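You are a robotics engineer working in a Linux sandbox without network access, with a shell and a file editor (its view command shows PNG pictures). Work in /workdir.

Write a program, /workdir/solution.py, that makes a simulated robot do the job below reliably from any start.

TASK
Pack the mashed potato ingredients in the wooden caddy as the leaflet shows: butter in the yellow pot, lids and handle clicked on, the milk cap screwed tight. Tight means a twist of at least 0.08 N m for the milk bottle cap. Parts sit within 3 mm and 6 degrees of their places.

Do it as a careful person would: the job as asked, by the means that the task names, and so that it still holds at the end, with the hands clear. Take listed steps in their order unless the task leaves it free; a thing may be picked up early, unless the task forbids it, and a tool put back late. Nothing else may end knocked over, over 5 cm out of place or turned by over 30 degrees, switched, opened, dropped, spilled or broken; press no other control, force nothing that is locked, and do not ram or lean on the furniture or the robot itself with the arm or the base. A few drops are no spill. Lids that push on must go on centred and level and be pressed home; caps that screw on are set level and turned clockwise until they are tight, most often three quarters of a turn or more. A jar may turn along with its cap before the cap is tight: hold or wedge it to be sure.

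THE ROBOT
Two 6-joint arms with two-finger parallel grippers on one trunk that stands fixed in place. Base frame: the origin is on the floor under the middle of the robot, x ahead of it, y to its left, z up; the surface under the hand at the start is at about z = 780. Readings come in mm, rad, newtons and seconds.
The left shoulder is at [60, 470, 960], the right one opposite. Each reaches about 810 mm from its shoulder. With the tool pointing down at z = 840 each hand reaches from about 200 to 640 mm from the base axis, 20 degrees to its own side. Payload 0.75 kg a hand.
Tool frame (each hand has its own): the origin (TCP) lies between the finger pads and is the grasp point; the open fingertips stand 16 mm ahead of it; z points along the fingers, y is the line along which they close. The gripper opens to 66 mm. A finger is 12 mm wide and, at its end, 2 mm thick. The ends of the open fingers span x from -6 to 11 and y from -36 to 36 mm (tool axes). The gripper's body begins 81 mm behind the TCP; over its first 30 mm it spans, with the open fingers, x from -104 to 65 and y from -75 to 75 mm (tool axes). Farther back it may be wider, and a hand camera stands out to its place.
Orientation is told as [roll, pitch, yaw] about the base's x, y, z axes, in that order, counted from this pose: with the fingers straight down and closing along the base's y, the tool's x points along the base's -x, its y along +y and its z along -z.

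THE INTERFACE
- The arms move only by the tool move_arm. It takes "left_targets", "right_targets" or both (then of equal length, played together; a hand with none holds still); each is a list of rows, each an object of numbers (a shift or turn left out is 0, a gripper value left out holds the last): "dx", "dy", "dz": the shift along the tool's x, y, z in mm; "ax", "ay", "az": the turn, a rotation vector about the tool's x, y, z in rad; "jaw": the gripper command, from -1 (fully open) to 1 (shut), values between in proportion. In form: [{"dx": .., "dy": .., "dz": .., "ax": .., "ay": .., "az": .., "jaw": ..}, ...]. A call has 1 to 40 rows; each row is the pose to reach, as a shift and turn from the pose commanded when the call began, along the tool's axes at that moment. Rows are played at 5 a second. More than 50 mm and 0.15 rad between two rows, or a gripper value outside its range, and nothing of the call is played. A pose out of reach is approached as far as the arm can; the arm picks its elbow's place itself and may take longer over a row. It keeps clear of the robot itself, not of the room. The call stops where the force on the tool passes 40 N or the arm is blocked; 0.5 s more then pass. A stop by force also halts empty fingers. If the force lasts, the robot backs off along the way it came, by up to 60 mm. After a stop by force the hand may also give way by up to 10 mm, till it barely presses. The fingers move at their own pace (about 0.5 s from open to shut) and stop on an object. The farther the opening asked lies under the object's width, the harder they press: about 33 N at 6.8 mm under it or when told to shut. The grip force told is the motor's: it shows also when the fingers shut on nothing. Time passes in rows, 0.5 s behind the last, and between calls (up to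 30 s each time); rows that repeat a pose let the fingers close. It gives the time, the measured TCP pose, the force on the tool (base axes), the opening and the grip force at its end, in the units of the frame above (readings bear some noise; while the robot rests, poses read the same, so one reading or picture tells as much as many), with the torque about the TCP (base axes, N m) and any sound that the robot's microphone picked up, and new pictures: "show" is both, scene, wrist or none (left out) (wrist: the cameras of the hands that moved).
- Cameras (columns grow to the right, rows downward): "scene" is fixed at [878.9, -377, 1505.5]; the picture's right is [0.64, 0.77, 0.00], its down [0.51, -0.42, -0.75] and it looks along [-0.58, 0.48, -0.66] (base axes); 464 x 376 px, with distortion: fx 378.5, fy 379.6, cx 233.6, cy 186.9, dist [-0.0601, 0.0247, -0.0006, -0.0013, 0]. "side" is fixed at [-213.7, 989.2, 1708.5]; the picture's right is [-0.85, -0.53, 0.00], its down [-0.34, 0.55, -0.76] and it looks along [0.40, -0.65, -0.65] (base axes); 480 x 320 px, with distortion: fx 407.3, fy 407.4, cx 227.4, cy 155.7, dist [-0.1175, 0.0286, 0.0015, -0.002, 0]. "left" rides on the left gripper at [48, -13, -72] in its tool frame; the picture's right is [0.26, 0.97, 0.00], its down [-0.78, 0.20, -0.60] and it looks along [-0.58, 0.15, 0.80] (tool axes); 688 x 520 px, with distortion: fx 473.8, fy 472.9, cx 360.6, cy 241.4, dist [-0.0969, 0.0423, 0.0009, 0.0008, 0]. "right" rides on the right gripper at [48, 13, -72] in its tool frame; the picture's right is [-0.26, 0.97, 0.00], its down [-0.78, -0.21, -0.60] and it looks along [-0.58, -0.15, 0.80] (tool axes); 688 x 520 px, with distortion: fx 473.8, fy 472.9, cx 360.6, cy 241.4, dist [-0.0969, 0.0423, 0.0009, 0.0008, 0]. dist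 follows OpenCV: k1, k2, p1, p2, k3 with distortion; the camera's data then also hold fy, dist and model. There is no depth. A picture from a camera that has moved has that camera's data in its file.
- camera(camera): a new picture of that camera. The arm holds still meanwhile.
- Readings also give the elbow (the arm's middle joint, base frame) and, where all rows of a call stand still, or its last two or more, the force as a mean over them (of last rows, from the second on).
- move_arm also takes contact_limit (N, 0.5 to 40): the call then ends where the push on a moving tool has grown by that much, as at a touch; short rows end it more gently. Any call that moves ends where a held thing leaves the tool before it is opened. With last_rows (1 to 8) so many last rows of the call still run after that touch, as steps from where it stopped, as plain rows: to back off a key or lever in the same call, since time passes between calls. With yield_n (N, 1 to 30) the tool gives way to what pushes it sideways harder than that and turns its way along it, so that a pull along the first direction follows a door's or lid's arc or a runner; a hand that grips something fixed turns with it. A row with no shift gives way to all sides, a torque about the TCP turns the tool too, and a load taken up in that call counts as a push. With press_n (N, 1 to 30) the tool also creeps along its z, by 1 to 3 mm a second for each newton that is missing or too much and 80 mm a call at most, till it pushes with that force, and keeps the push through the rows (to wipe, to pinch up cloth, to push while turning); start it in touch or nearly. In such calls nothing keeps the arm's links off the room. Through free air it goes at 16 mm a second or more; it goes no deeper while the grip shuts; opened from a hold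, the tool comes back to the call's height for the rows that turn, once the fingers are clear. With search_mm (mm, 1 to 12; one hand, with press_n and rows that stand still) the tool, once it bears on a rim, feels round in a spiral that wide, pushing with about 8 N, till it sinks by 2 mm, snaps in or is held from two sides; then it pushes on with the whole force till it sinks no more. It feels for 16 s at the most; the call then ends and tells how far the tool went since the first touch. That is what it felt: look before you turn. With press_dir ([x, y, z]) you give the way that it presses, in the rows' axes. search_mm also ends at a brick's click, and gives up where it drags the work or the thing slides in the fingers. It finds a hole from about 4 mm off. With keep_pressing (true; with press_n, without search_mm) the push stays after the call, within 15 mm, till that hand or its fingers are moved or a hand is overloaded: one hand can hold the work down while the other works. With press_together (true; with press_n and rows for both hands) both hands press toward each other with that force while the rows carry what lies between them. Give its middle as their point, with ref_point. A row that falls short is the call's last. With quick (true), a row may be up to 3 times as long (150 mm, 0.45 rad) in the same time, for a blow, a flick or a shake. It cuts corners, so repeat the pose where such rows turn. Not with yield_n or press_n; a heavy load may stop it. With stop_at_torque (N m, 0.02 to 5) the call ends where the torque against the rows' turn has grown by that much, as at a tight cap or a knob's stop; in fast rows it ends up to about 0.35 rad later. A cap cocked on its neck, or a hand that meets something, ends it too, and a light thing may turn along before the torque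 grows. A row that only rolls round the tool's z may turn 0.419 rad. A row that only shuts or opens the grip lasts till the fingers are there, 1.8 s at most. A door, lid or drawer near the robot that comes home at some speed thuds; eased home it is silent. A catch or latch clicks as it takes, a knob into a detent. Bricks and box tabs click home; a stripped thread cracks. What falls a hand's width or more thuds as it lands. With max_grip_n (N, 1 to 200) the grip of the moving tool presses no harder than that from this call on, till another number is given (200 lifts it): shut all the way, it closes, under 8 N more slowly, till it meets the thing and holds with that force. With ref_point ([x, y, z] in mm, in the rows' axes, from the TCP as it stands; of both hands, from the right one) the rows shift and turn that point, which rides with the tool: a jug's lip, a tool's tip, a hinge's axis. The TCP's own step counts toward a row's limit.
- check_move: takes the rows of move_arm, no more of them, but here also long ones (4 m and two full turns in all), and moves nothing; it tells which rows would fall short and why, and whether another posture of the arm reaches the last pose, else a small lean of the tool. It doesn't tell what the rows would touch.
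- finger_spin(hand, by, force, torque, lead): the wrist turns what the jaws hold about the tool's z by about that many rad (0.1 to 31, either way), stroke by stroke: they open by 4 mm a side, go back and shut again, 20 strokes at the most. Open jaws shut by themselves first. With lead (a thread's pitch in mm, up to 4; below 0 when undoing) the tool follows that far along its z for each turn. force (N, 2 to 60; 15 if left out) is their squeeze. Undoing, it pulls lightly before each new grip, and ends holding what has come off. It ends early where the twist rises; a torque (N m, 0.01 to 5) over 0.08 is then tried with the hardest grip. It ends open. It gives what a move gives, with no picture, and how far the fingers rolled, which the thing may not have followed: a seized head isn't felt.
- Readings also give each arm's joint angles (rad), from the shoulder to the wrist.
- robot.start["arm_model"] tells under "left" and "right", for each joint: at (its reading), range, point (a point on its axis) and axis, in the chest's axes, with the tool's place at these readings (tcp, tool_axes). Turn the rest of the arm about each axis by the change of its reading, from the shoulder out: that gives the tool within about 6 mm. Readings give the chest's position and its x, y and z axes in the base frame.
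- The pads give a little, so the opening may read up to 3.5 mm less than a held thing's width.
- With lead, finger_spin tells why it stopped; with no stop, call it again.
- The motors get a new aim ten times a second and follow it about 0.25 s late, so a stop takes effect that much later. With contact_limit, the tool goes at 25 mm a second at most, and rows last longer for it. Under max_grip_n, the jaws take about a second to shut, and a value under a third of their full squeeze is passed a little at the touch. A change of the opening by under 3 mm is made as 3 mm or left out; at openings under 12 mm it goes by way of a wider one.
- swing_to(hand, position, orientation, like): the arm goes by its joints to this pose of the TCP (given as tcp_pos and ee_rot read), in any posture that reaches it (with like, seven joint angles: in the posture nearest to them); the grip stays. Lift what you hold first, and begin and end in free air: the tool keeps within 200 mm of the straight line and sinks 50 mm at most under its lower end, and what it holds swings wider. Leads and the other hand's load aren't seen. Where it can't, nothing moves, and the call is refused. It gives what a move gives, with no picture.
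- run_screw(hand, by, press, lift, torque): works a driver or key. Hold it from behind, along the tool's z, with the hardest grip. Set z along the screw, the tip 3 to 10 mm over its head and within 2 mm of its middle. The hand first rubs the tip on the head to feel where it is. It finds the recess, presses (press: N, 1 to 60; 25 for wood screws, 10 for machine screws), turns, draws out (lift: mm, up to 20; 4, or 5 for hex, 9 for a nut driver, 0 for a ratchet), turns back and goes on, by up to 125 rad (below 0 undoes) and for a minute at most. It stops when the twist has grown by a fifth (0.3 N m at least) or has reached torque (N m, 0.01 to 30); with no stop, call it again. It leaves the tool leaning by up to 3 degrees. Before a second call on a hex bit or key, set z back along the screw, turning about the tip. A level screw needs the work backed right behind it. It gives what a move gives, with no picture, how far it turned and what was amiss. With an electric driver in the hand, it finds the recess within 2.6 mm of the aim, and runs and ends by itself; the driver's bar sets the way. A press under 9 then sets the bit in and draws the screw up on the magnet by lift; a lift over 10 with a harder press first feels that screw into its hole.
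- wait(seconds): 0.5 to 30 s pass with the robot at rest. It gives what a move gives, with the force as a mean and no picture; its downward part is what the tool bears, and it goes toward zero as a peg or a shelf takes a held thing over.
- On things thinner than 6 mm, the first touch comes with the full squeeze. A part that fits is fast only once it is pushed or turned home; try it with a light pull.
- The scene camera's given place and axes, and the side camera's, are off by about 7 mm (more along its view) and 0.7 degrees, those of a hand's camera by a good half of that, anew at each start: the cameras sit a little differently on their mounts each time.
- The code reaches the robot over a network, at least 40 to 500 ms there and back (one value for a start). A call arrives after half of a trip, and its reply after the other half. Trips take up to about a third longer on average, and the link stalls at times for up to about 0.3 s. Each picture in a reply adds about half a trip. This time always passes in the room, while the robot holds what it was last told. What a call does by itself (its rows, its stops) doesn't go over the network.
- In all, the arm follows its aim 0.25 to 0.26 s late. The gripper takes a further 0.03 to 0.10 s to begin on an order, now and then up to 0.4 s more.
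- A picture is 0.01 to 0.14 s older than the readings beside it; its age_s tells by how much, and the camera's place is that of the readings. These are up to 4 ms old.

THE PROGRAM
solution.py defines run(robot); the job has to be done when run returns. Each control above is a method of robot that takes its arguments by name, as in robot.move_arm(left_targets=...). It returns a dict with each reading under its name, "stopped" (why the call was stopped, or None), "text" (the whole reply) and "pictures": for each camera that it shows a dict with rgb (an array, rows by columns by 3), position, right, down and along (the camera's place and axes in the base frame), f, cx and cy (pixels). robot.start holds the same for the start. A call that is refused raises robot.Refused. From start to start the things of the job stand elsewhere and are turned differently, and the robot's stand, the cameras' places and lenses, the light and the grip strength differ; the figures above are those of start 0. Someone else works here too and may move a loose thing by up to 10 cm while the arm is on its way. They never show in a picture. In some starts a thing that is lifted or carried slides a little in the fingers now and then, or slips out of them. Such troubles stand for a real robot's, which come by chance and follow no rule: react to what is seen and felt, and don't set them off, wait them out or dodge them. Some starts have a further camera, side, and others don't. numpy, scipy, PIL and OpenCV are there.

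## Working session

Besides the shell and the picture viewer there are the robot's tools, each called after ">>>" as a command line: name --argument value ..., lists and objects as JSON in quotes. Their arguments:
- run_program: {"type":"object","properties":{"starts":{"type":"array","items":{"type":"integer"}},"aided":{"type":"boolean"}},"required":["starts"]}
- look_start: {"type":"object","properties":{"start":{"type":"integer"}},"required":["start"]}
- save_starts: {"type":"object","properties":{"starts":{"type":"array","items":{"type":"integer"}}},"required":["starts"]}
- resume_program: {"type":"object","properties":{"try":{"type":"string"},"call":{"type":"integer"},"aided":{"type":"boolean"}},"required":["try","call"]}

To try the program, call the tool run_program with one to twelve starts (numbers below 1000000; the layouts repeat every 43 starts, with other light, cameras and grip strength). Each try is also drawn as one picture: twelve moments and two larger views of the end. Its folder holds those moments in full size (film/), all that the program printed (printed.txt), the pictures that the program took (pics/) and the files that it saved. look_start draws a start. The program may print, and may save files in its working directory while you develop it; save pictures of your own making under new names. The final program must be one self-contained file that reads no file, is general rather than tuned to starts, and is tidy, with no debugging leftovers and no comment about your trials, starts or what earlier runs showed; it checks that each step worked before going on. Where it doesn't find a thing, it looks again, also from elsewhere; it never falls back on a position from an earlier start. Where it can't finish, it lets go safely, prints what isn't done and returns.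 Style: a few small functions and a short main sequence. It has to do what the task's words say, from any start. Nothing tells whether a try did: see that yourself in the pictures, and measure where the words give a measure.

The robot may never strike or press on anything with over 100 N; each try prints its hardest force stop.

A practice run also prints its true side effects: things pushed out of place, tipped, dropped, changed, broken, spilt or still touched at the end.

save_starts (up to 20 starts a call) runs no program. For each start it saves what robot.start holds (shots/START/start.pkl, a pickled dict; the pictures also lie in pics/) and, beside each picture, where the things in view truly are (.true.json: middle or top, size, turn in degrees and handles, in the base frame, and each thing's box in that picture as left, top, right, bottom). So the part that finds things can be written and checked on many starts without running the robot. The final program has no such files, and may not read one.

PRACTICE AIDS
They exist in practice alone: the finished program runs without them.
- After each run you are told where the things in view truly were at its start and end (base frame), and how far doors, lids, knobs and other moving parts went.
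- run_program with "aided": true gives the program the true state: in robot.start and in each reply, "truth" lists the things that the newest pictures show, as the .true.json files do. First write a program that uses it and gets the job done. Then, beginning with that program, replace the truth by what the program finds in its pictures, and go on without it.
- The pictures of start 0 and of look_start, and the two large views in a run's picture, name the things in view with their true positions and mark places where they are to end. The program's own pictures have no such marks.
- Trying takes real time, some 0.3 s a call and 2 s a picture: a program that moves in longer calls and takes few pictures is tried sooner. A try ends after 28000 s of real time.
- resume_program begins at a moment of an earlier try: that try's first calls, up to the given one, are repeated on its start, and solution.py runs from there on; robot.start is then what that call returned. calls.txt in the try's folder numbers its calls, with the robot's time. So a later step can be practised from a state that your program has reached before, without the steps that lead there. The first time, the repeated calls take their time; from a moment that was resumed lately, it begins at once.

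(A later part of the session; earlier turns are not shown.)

```bash
cd /workdir && cp final_065.py solution.py && md5sum solution.py && python3 -m py_compile solution.py && echo compiled && (grep -nE "open\(|exec\(|pickle|truth|devtest|# dev" solution.py || echo "no file reads / dev leftovers") && cat lastp.py pm.py tr.py | head -90 && ls runs | grep -E '^06[56]' | tr '\n' ' ' && for d in runs/066_start*; do echo "== $d"; tail -n 4 $d/printed.txt; done
```

```text
f675f4ad6b0e7e7a19fd028aea831b7b  solution.py
compiled
no file reads / dev leftovers
"""lastp.py RUN from to k : k-th last right-hand picture of each start -> v/a.png"""
import sys,glob,cv2,numpy as np,os
run,a,b,k=sys.argv[1],int(sys.argv[2]),int(sys.argv[3]),int(sys.argv[4]); hand=sys.argv[5] if len(sys.argv)>5 else 'right'
ims=[]
for s in range(a,b+1):
    fs=sorted(glob.glob(f'runs/{run}_start{s}/pics/*_{hand}.png'),key=lambda f:int(os.path.basename(f).split('_')[0]))
    im=cv2.resize(cv2.imread(fs[-k])[::-1,::-1],None,fx=.75,fy=.75,interpolation=cv2.INTER_AREA).copy(); cv2.putText(im,f'{s} '+os.path.basename(fs[-k])[:-4],(4,16),0,.55,(0,255,255),2); ims.append(im)
n=3; ims+=[ims[0]*0]*(-len(ims)%n)
cv2.imwrite('v/a.png',np.vstack([np.hstack(ims[k:k+n]) for k in range(0,len(ims),n)]))
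"""pm.py RUN_startS from to [scale] : montage of a final run's pictures"""
import sys,glob,cv2,numpy as np,os
d='runs/'+sys.argv[1]+'/pics/'; a,b=int(sys.argv[2]),int(sys.argv[3]); sc=float(sys.argv[4]) if len(sys.argv)>4 else .5
fs=[f for f in sorted(glob.glob(d+'*t.png'),key=lambda f:int(os.path.basename(f).split('_')[0])) if a<=int(os.path.basename(f).split('_')[0])<=b]
ims=[]
for f in fs:
    im=cv2.resize(cv2.imread(f)[::-1,::-1],None,fx=sc,fy=sc,interpolation=cv2.INTER_AREA).copy(); cv2.putText(im,os.path.basename(f)[:-4],(4,16),0,.55,(0,255,255),2); ims.append(im)
n=int(1400/ims[0].shape[1]); ims+=[ims[0]*0]*(-len(ims)%n)
cv2.imwrite('v/a.png',np.vstack([np.hstack(ims[k:k+n]) for k in range(0,len(ims),n)])); print(len(fs))
"""end truth (x y of long, short, short, garlic, celery, cheese, butter pot, bottle, salt, pepper) -> misses in the caddy's frame"""
import numpy as np,sys
N=np.array([[0,0],[0,-37],[0,37],[-37,74],[-37,0],[37,74],[37,0],[37,-74],[-36.7,-57],[-36.7,-91.2]],float)
for l in sys.stdin:
    v=l.split(); P=np.array(v[1:],float).reshape(-1,2); k=[0,1,2,8,9]
    a,b=N[k]-N[k].mean(0),P[k]-P[k].mean(0); t=np.arctan2((a[:,0]*b[:,1]-a[:,1]*b[:,0]).sum(),(a*b).sum())
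    R=np.array([[np.cos(t),-np.sin(t)],[np.sin(t),np.cos(t)]]); M=(P-P[k].mean(0))@R+N[k].mean(0)-N
    print(v[0],'turn %.1f'%np.degrees(t),'misses',np.round(np.linalg.norm(M,axis=1),1))
065_start1024 065_start1025 065_start1026 065_start1027 065_start1028 065_start1029 065_start1030 065_start1031 065_start1032 065_start1033 065_start1034 065_start1035 066_start1036 066_start1037 066_start1038 066_start1039 066_start1040 066_start1041 066_start1042 066_start1043 066_start1044 066_start1045 066_start1046 066_start1047 == runs/066_start1036
The caddy is packed.
== runs/066_start1037
The caddy is packed.
== runs/066_start1038
The caddy is packed.
== runs/066_start1039
The caddy is packed.
== runs/066_start1040
Trying again: the milk bottle is not where it was, or out of reach
The caddy is packed.
== runs/066_start1041
Trying again: the left hand was stopped: stopped in row 6 (left hand): the held thing left the tool; the commanded pose is now the measured one
Trying again: the cap has come off
Trying again: the milk cap is not where it was, or out of reach
The caddy is packed.
== runs/066_start1042
The caddy is packed.
== runs/066_start1043
The caddy is packed.
== runs/066_start1044
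The caddy is packed.
== runs/066_start1045
Trying again: the left hand was stopped: stopped in row 5 (left hand): the held thing left the tool; the commanded pose is now the measured one
Trying again: the right hand was stopped: stopped in row 9 (right hand): the held thing left the tool; the commanded pose is now the measured one
The caddy is packed.
== runs/066_start1046
Trying again: the milk cap is not where it was, or out of reach
Trying again: the right hand was stopped: stopped in row 4 (right hand): the force on the tool passed its limit at 40 N (the readings are from after the stop); the commanded pose is now the measured one
Trying again: the milk cap is not where it was, or out of reach
Given up: the milk cap does not come to sit in its place. Still to pack: ['milk cap', 'salt', 'pepper', 'salt top', 'pepper top', 'handle']
== runs/066_start1047
The caddy is packed.
```

```bash
cd /workdir && python3 lastp.py 066 1036 1047 1 right && cp v/a.png v/end066_right.png && python3 lastp.py 066 1036 1047 1 left && cp v/a.png v/end066_left.png && for d in runs/065_start*; do echo "== $d: $(cat $d/printed.txt | tr '\n' '|')"; done
```

```text
== runs/065_start1024: The caddy is packed.|
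== runs/065_start1025: The caddy is packed.|
== runs/065_start1026: The caddy is packed.|
== runs/065_start1027: The caddy is packed.|
== runs/065_start1028: The caddy is packed.|
== runs/065_start1029: The caddy is packed.|
== runs/065_start1030: The caddy is packed.|
== runs/065_start1031: The caddy is packed.|
== runs/065_start1032: The caddy is packed.|
== runs/065_start1033: The caddy is packed.|
== runs/065_start1034: Trying again: the cap does not get tight|The caddy is packed.|
== runs/065_start1035: Trying again: the purple pot is not where it was, or out of reach|The caddy is packed.|
```

View /workdir/v/end066_right.png

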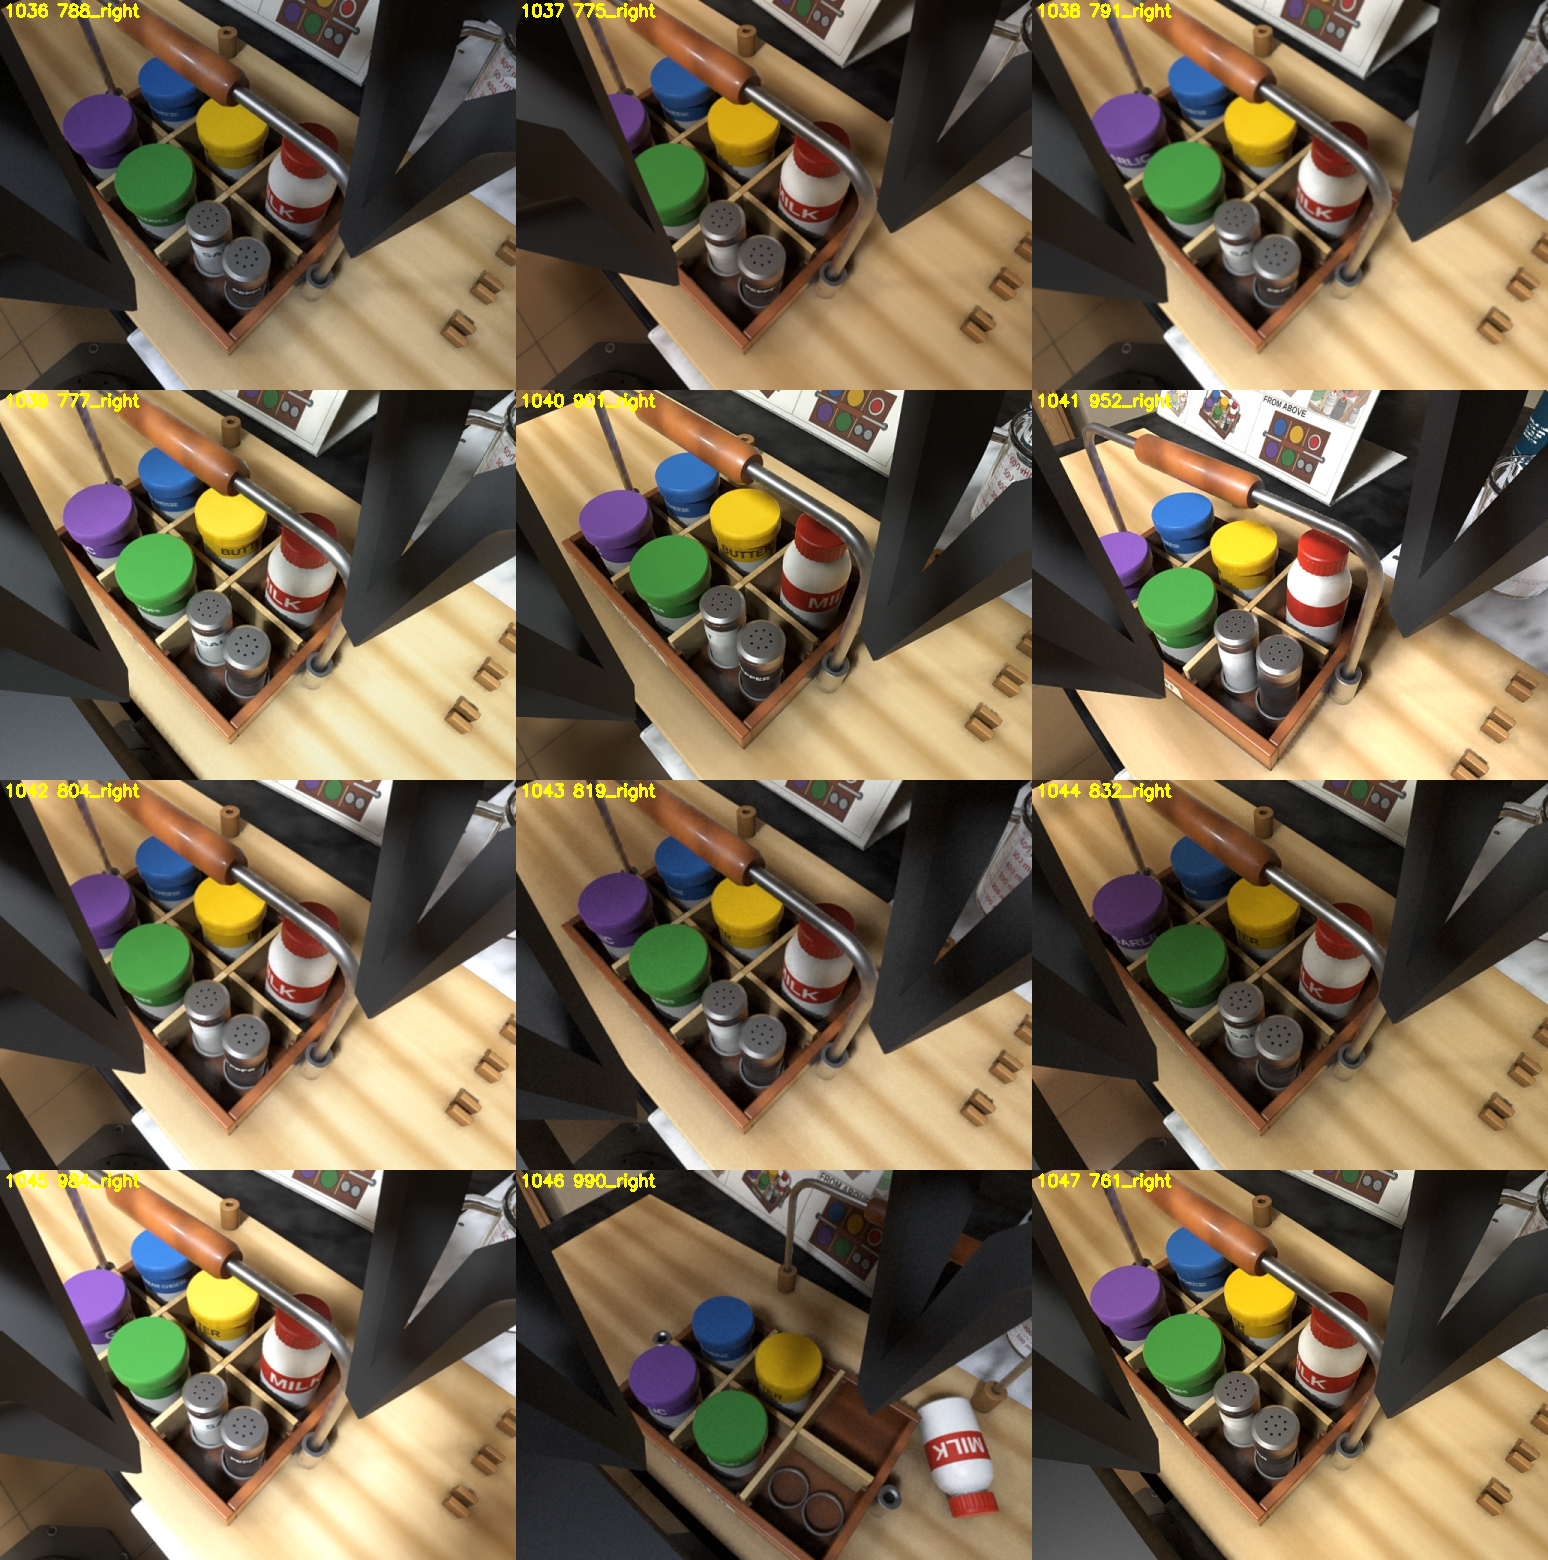

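View /workdir/v/end066_left.png

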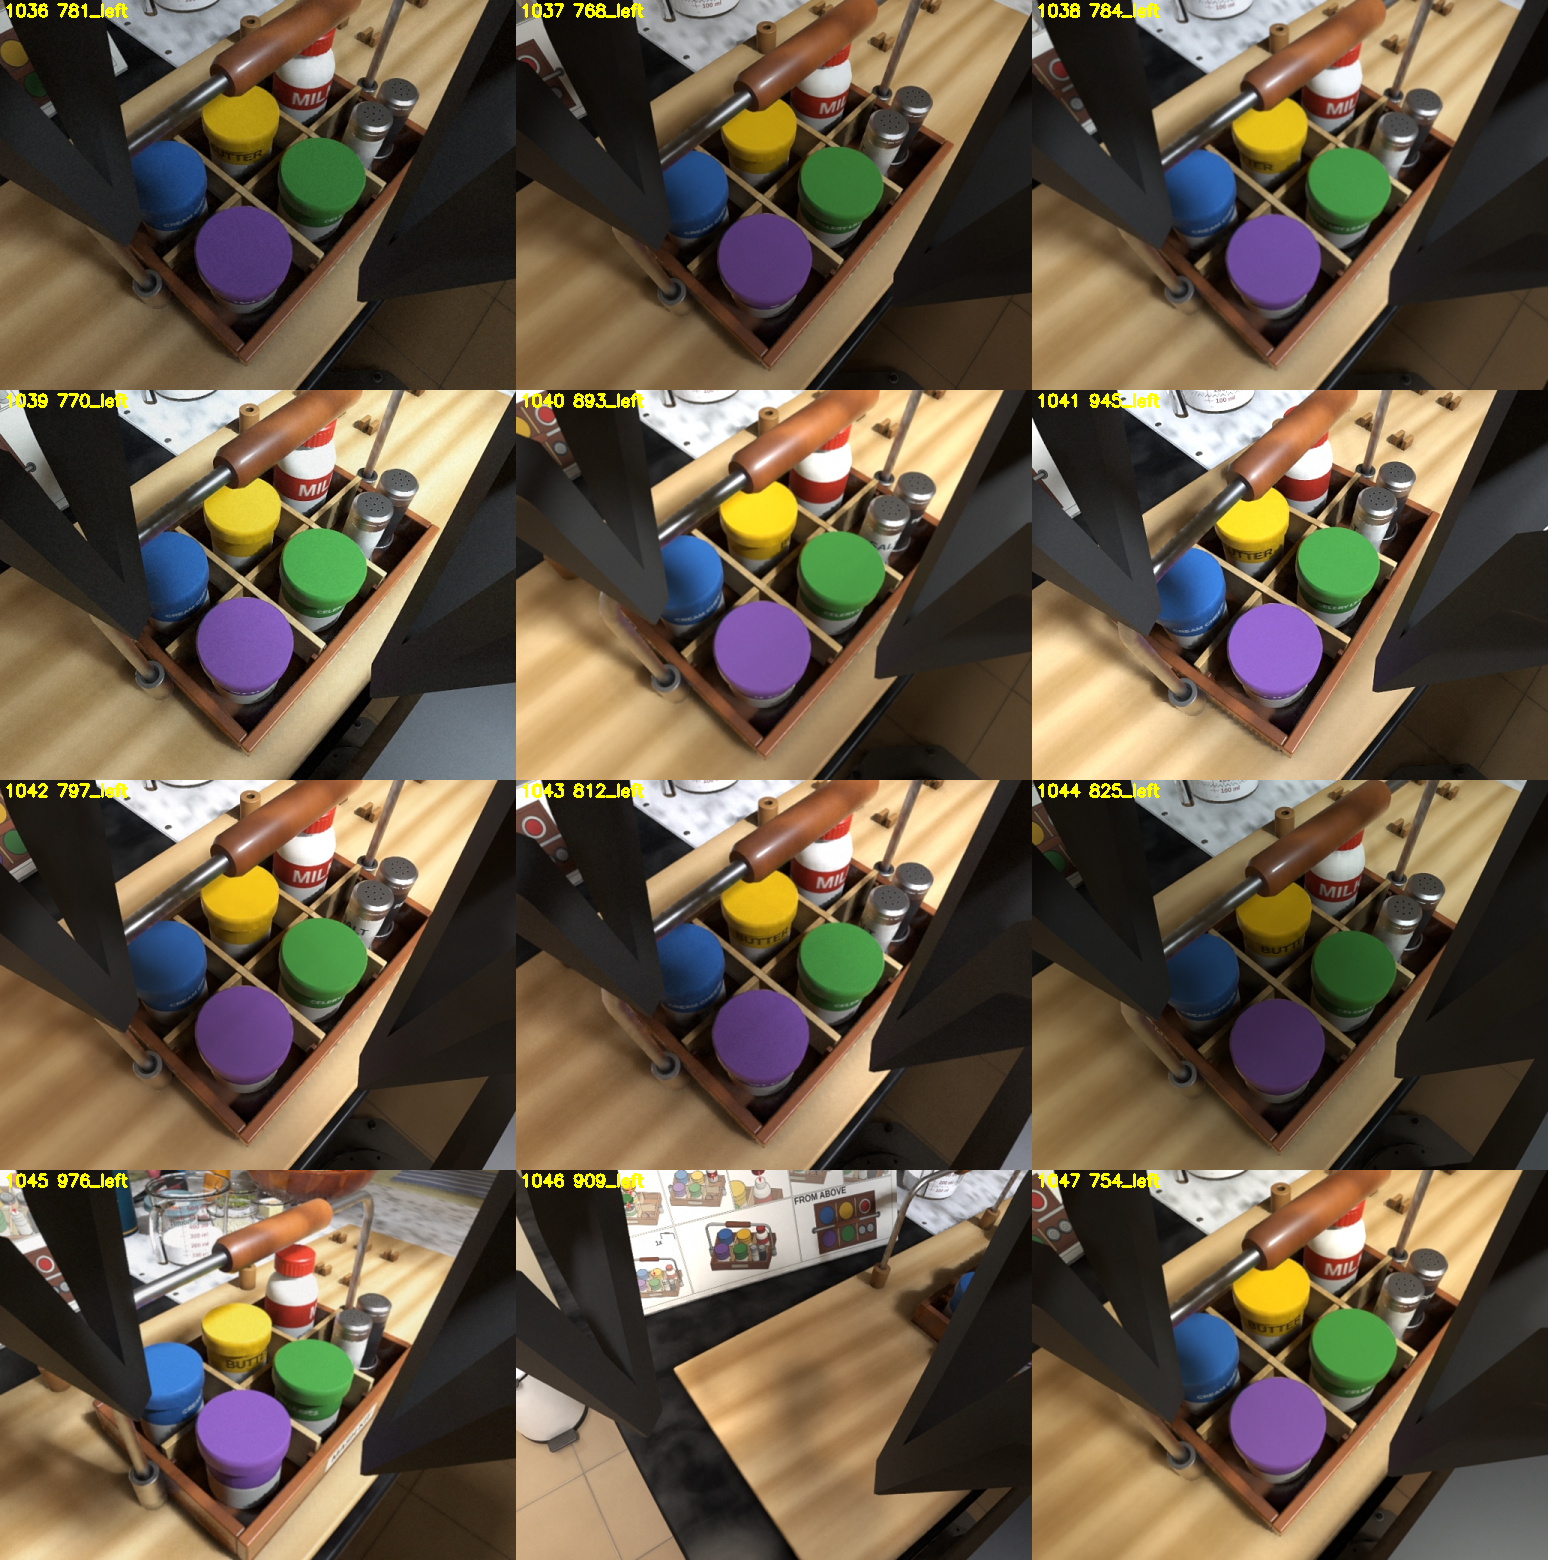

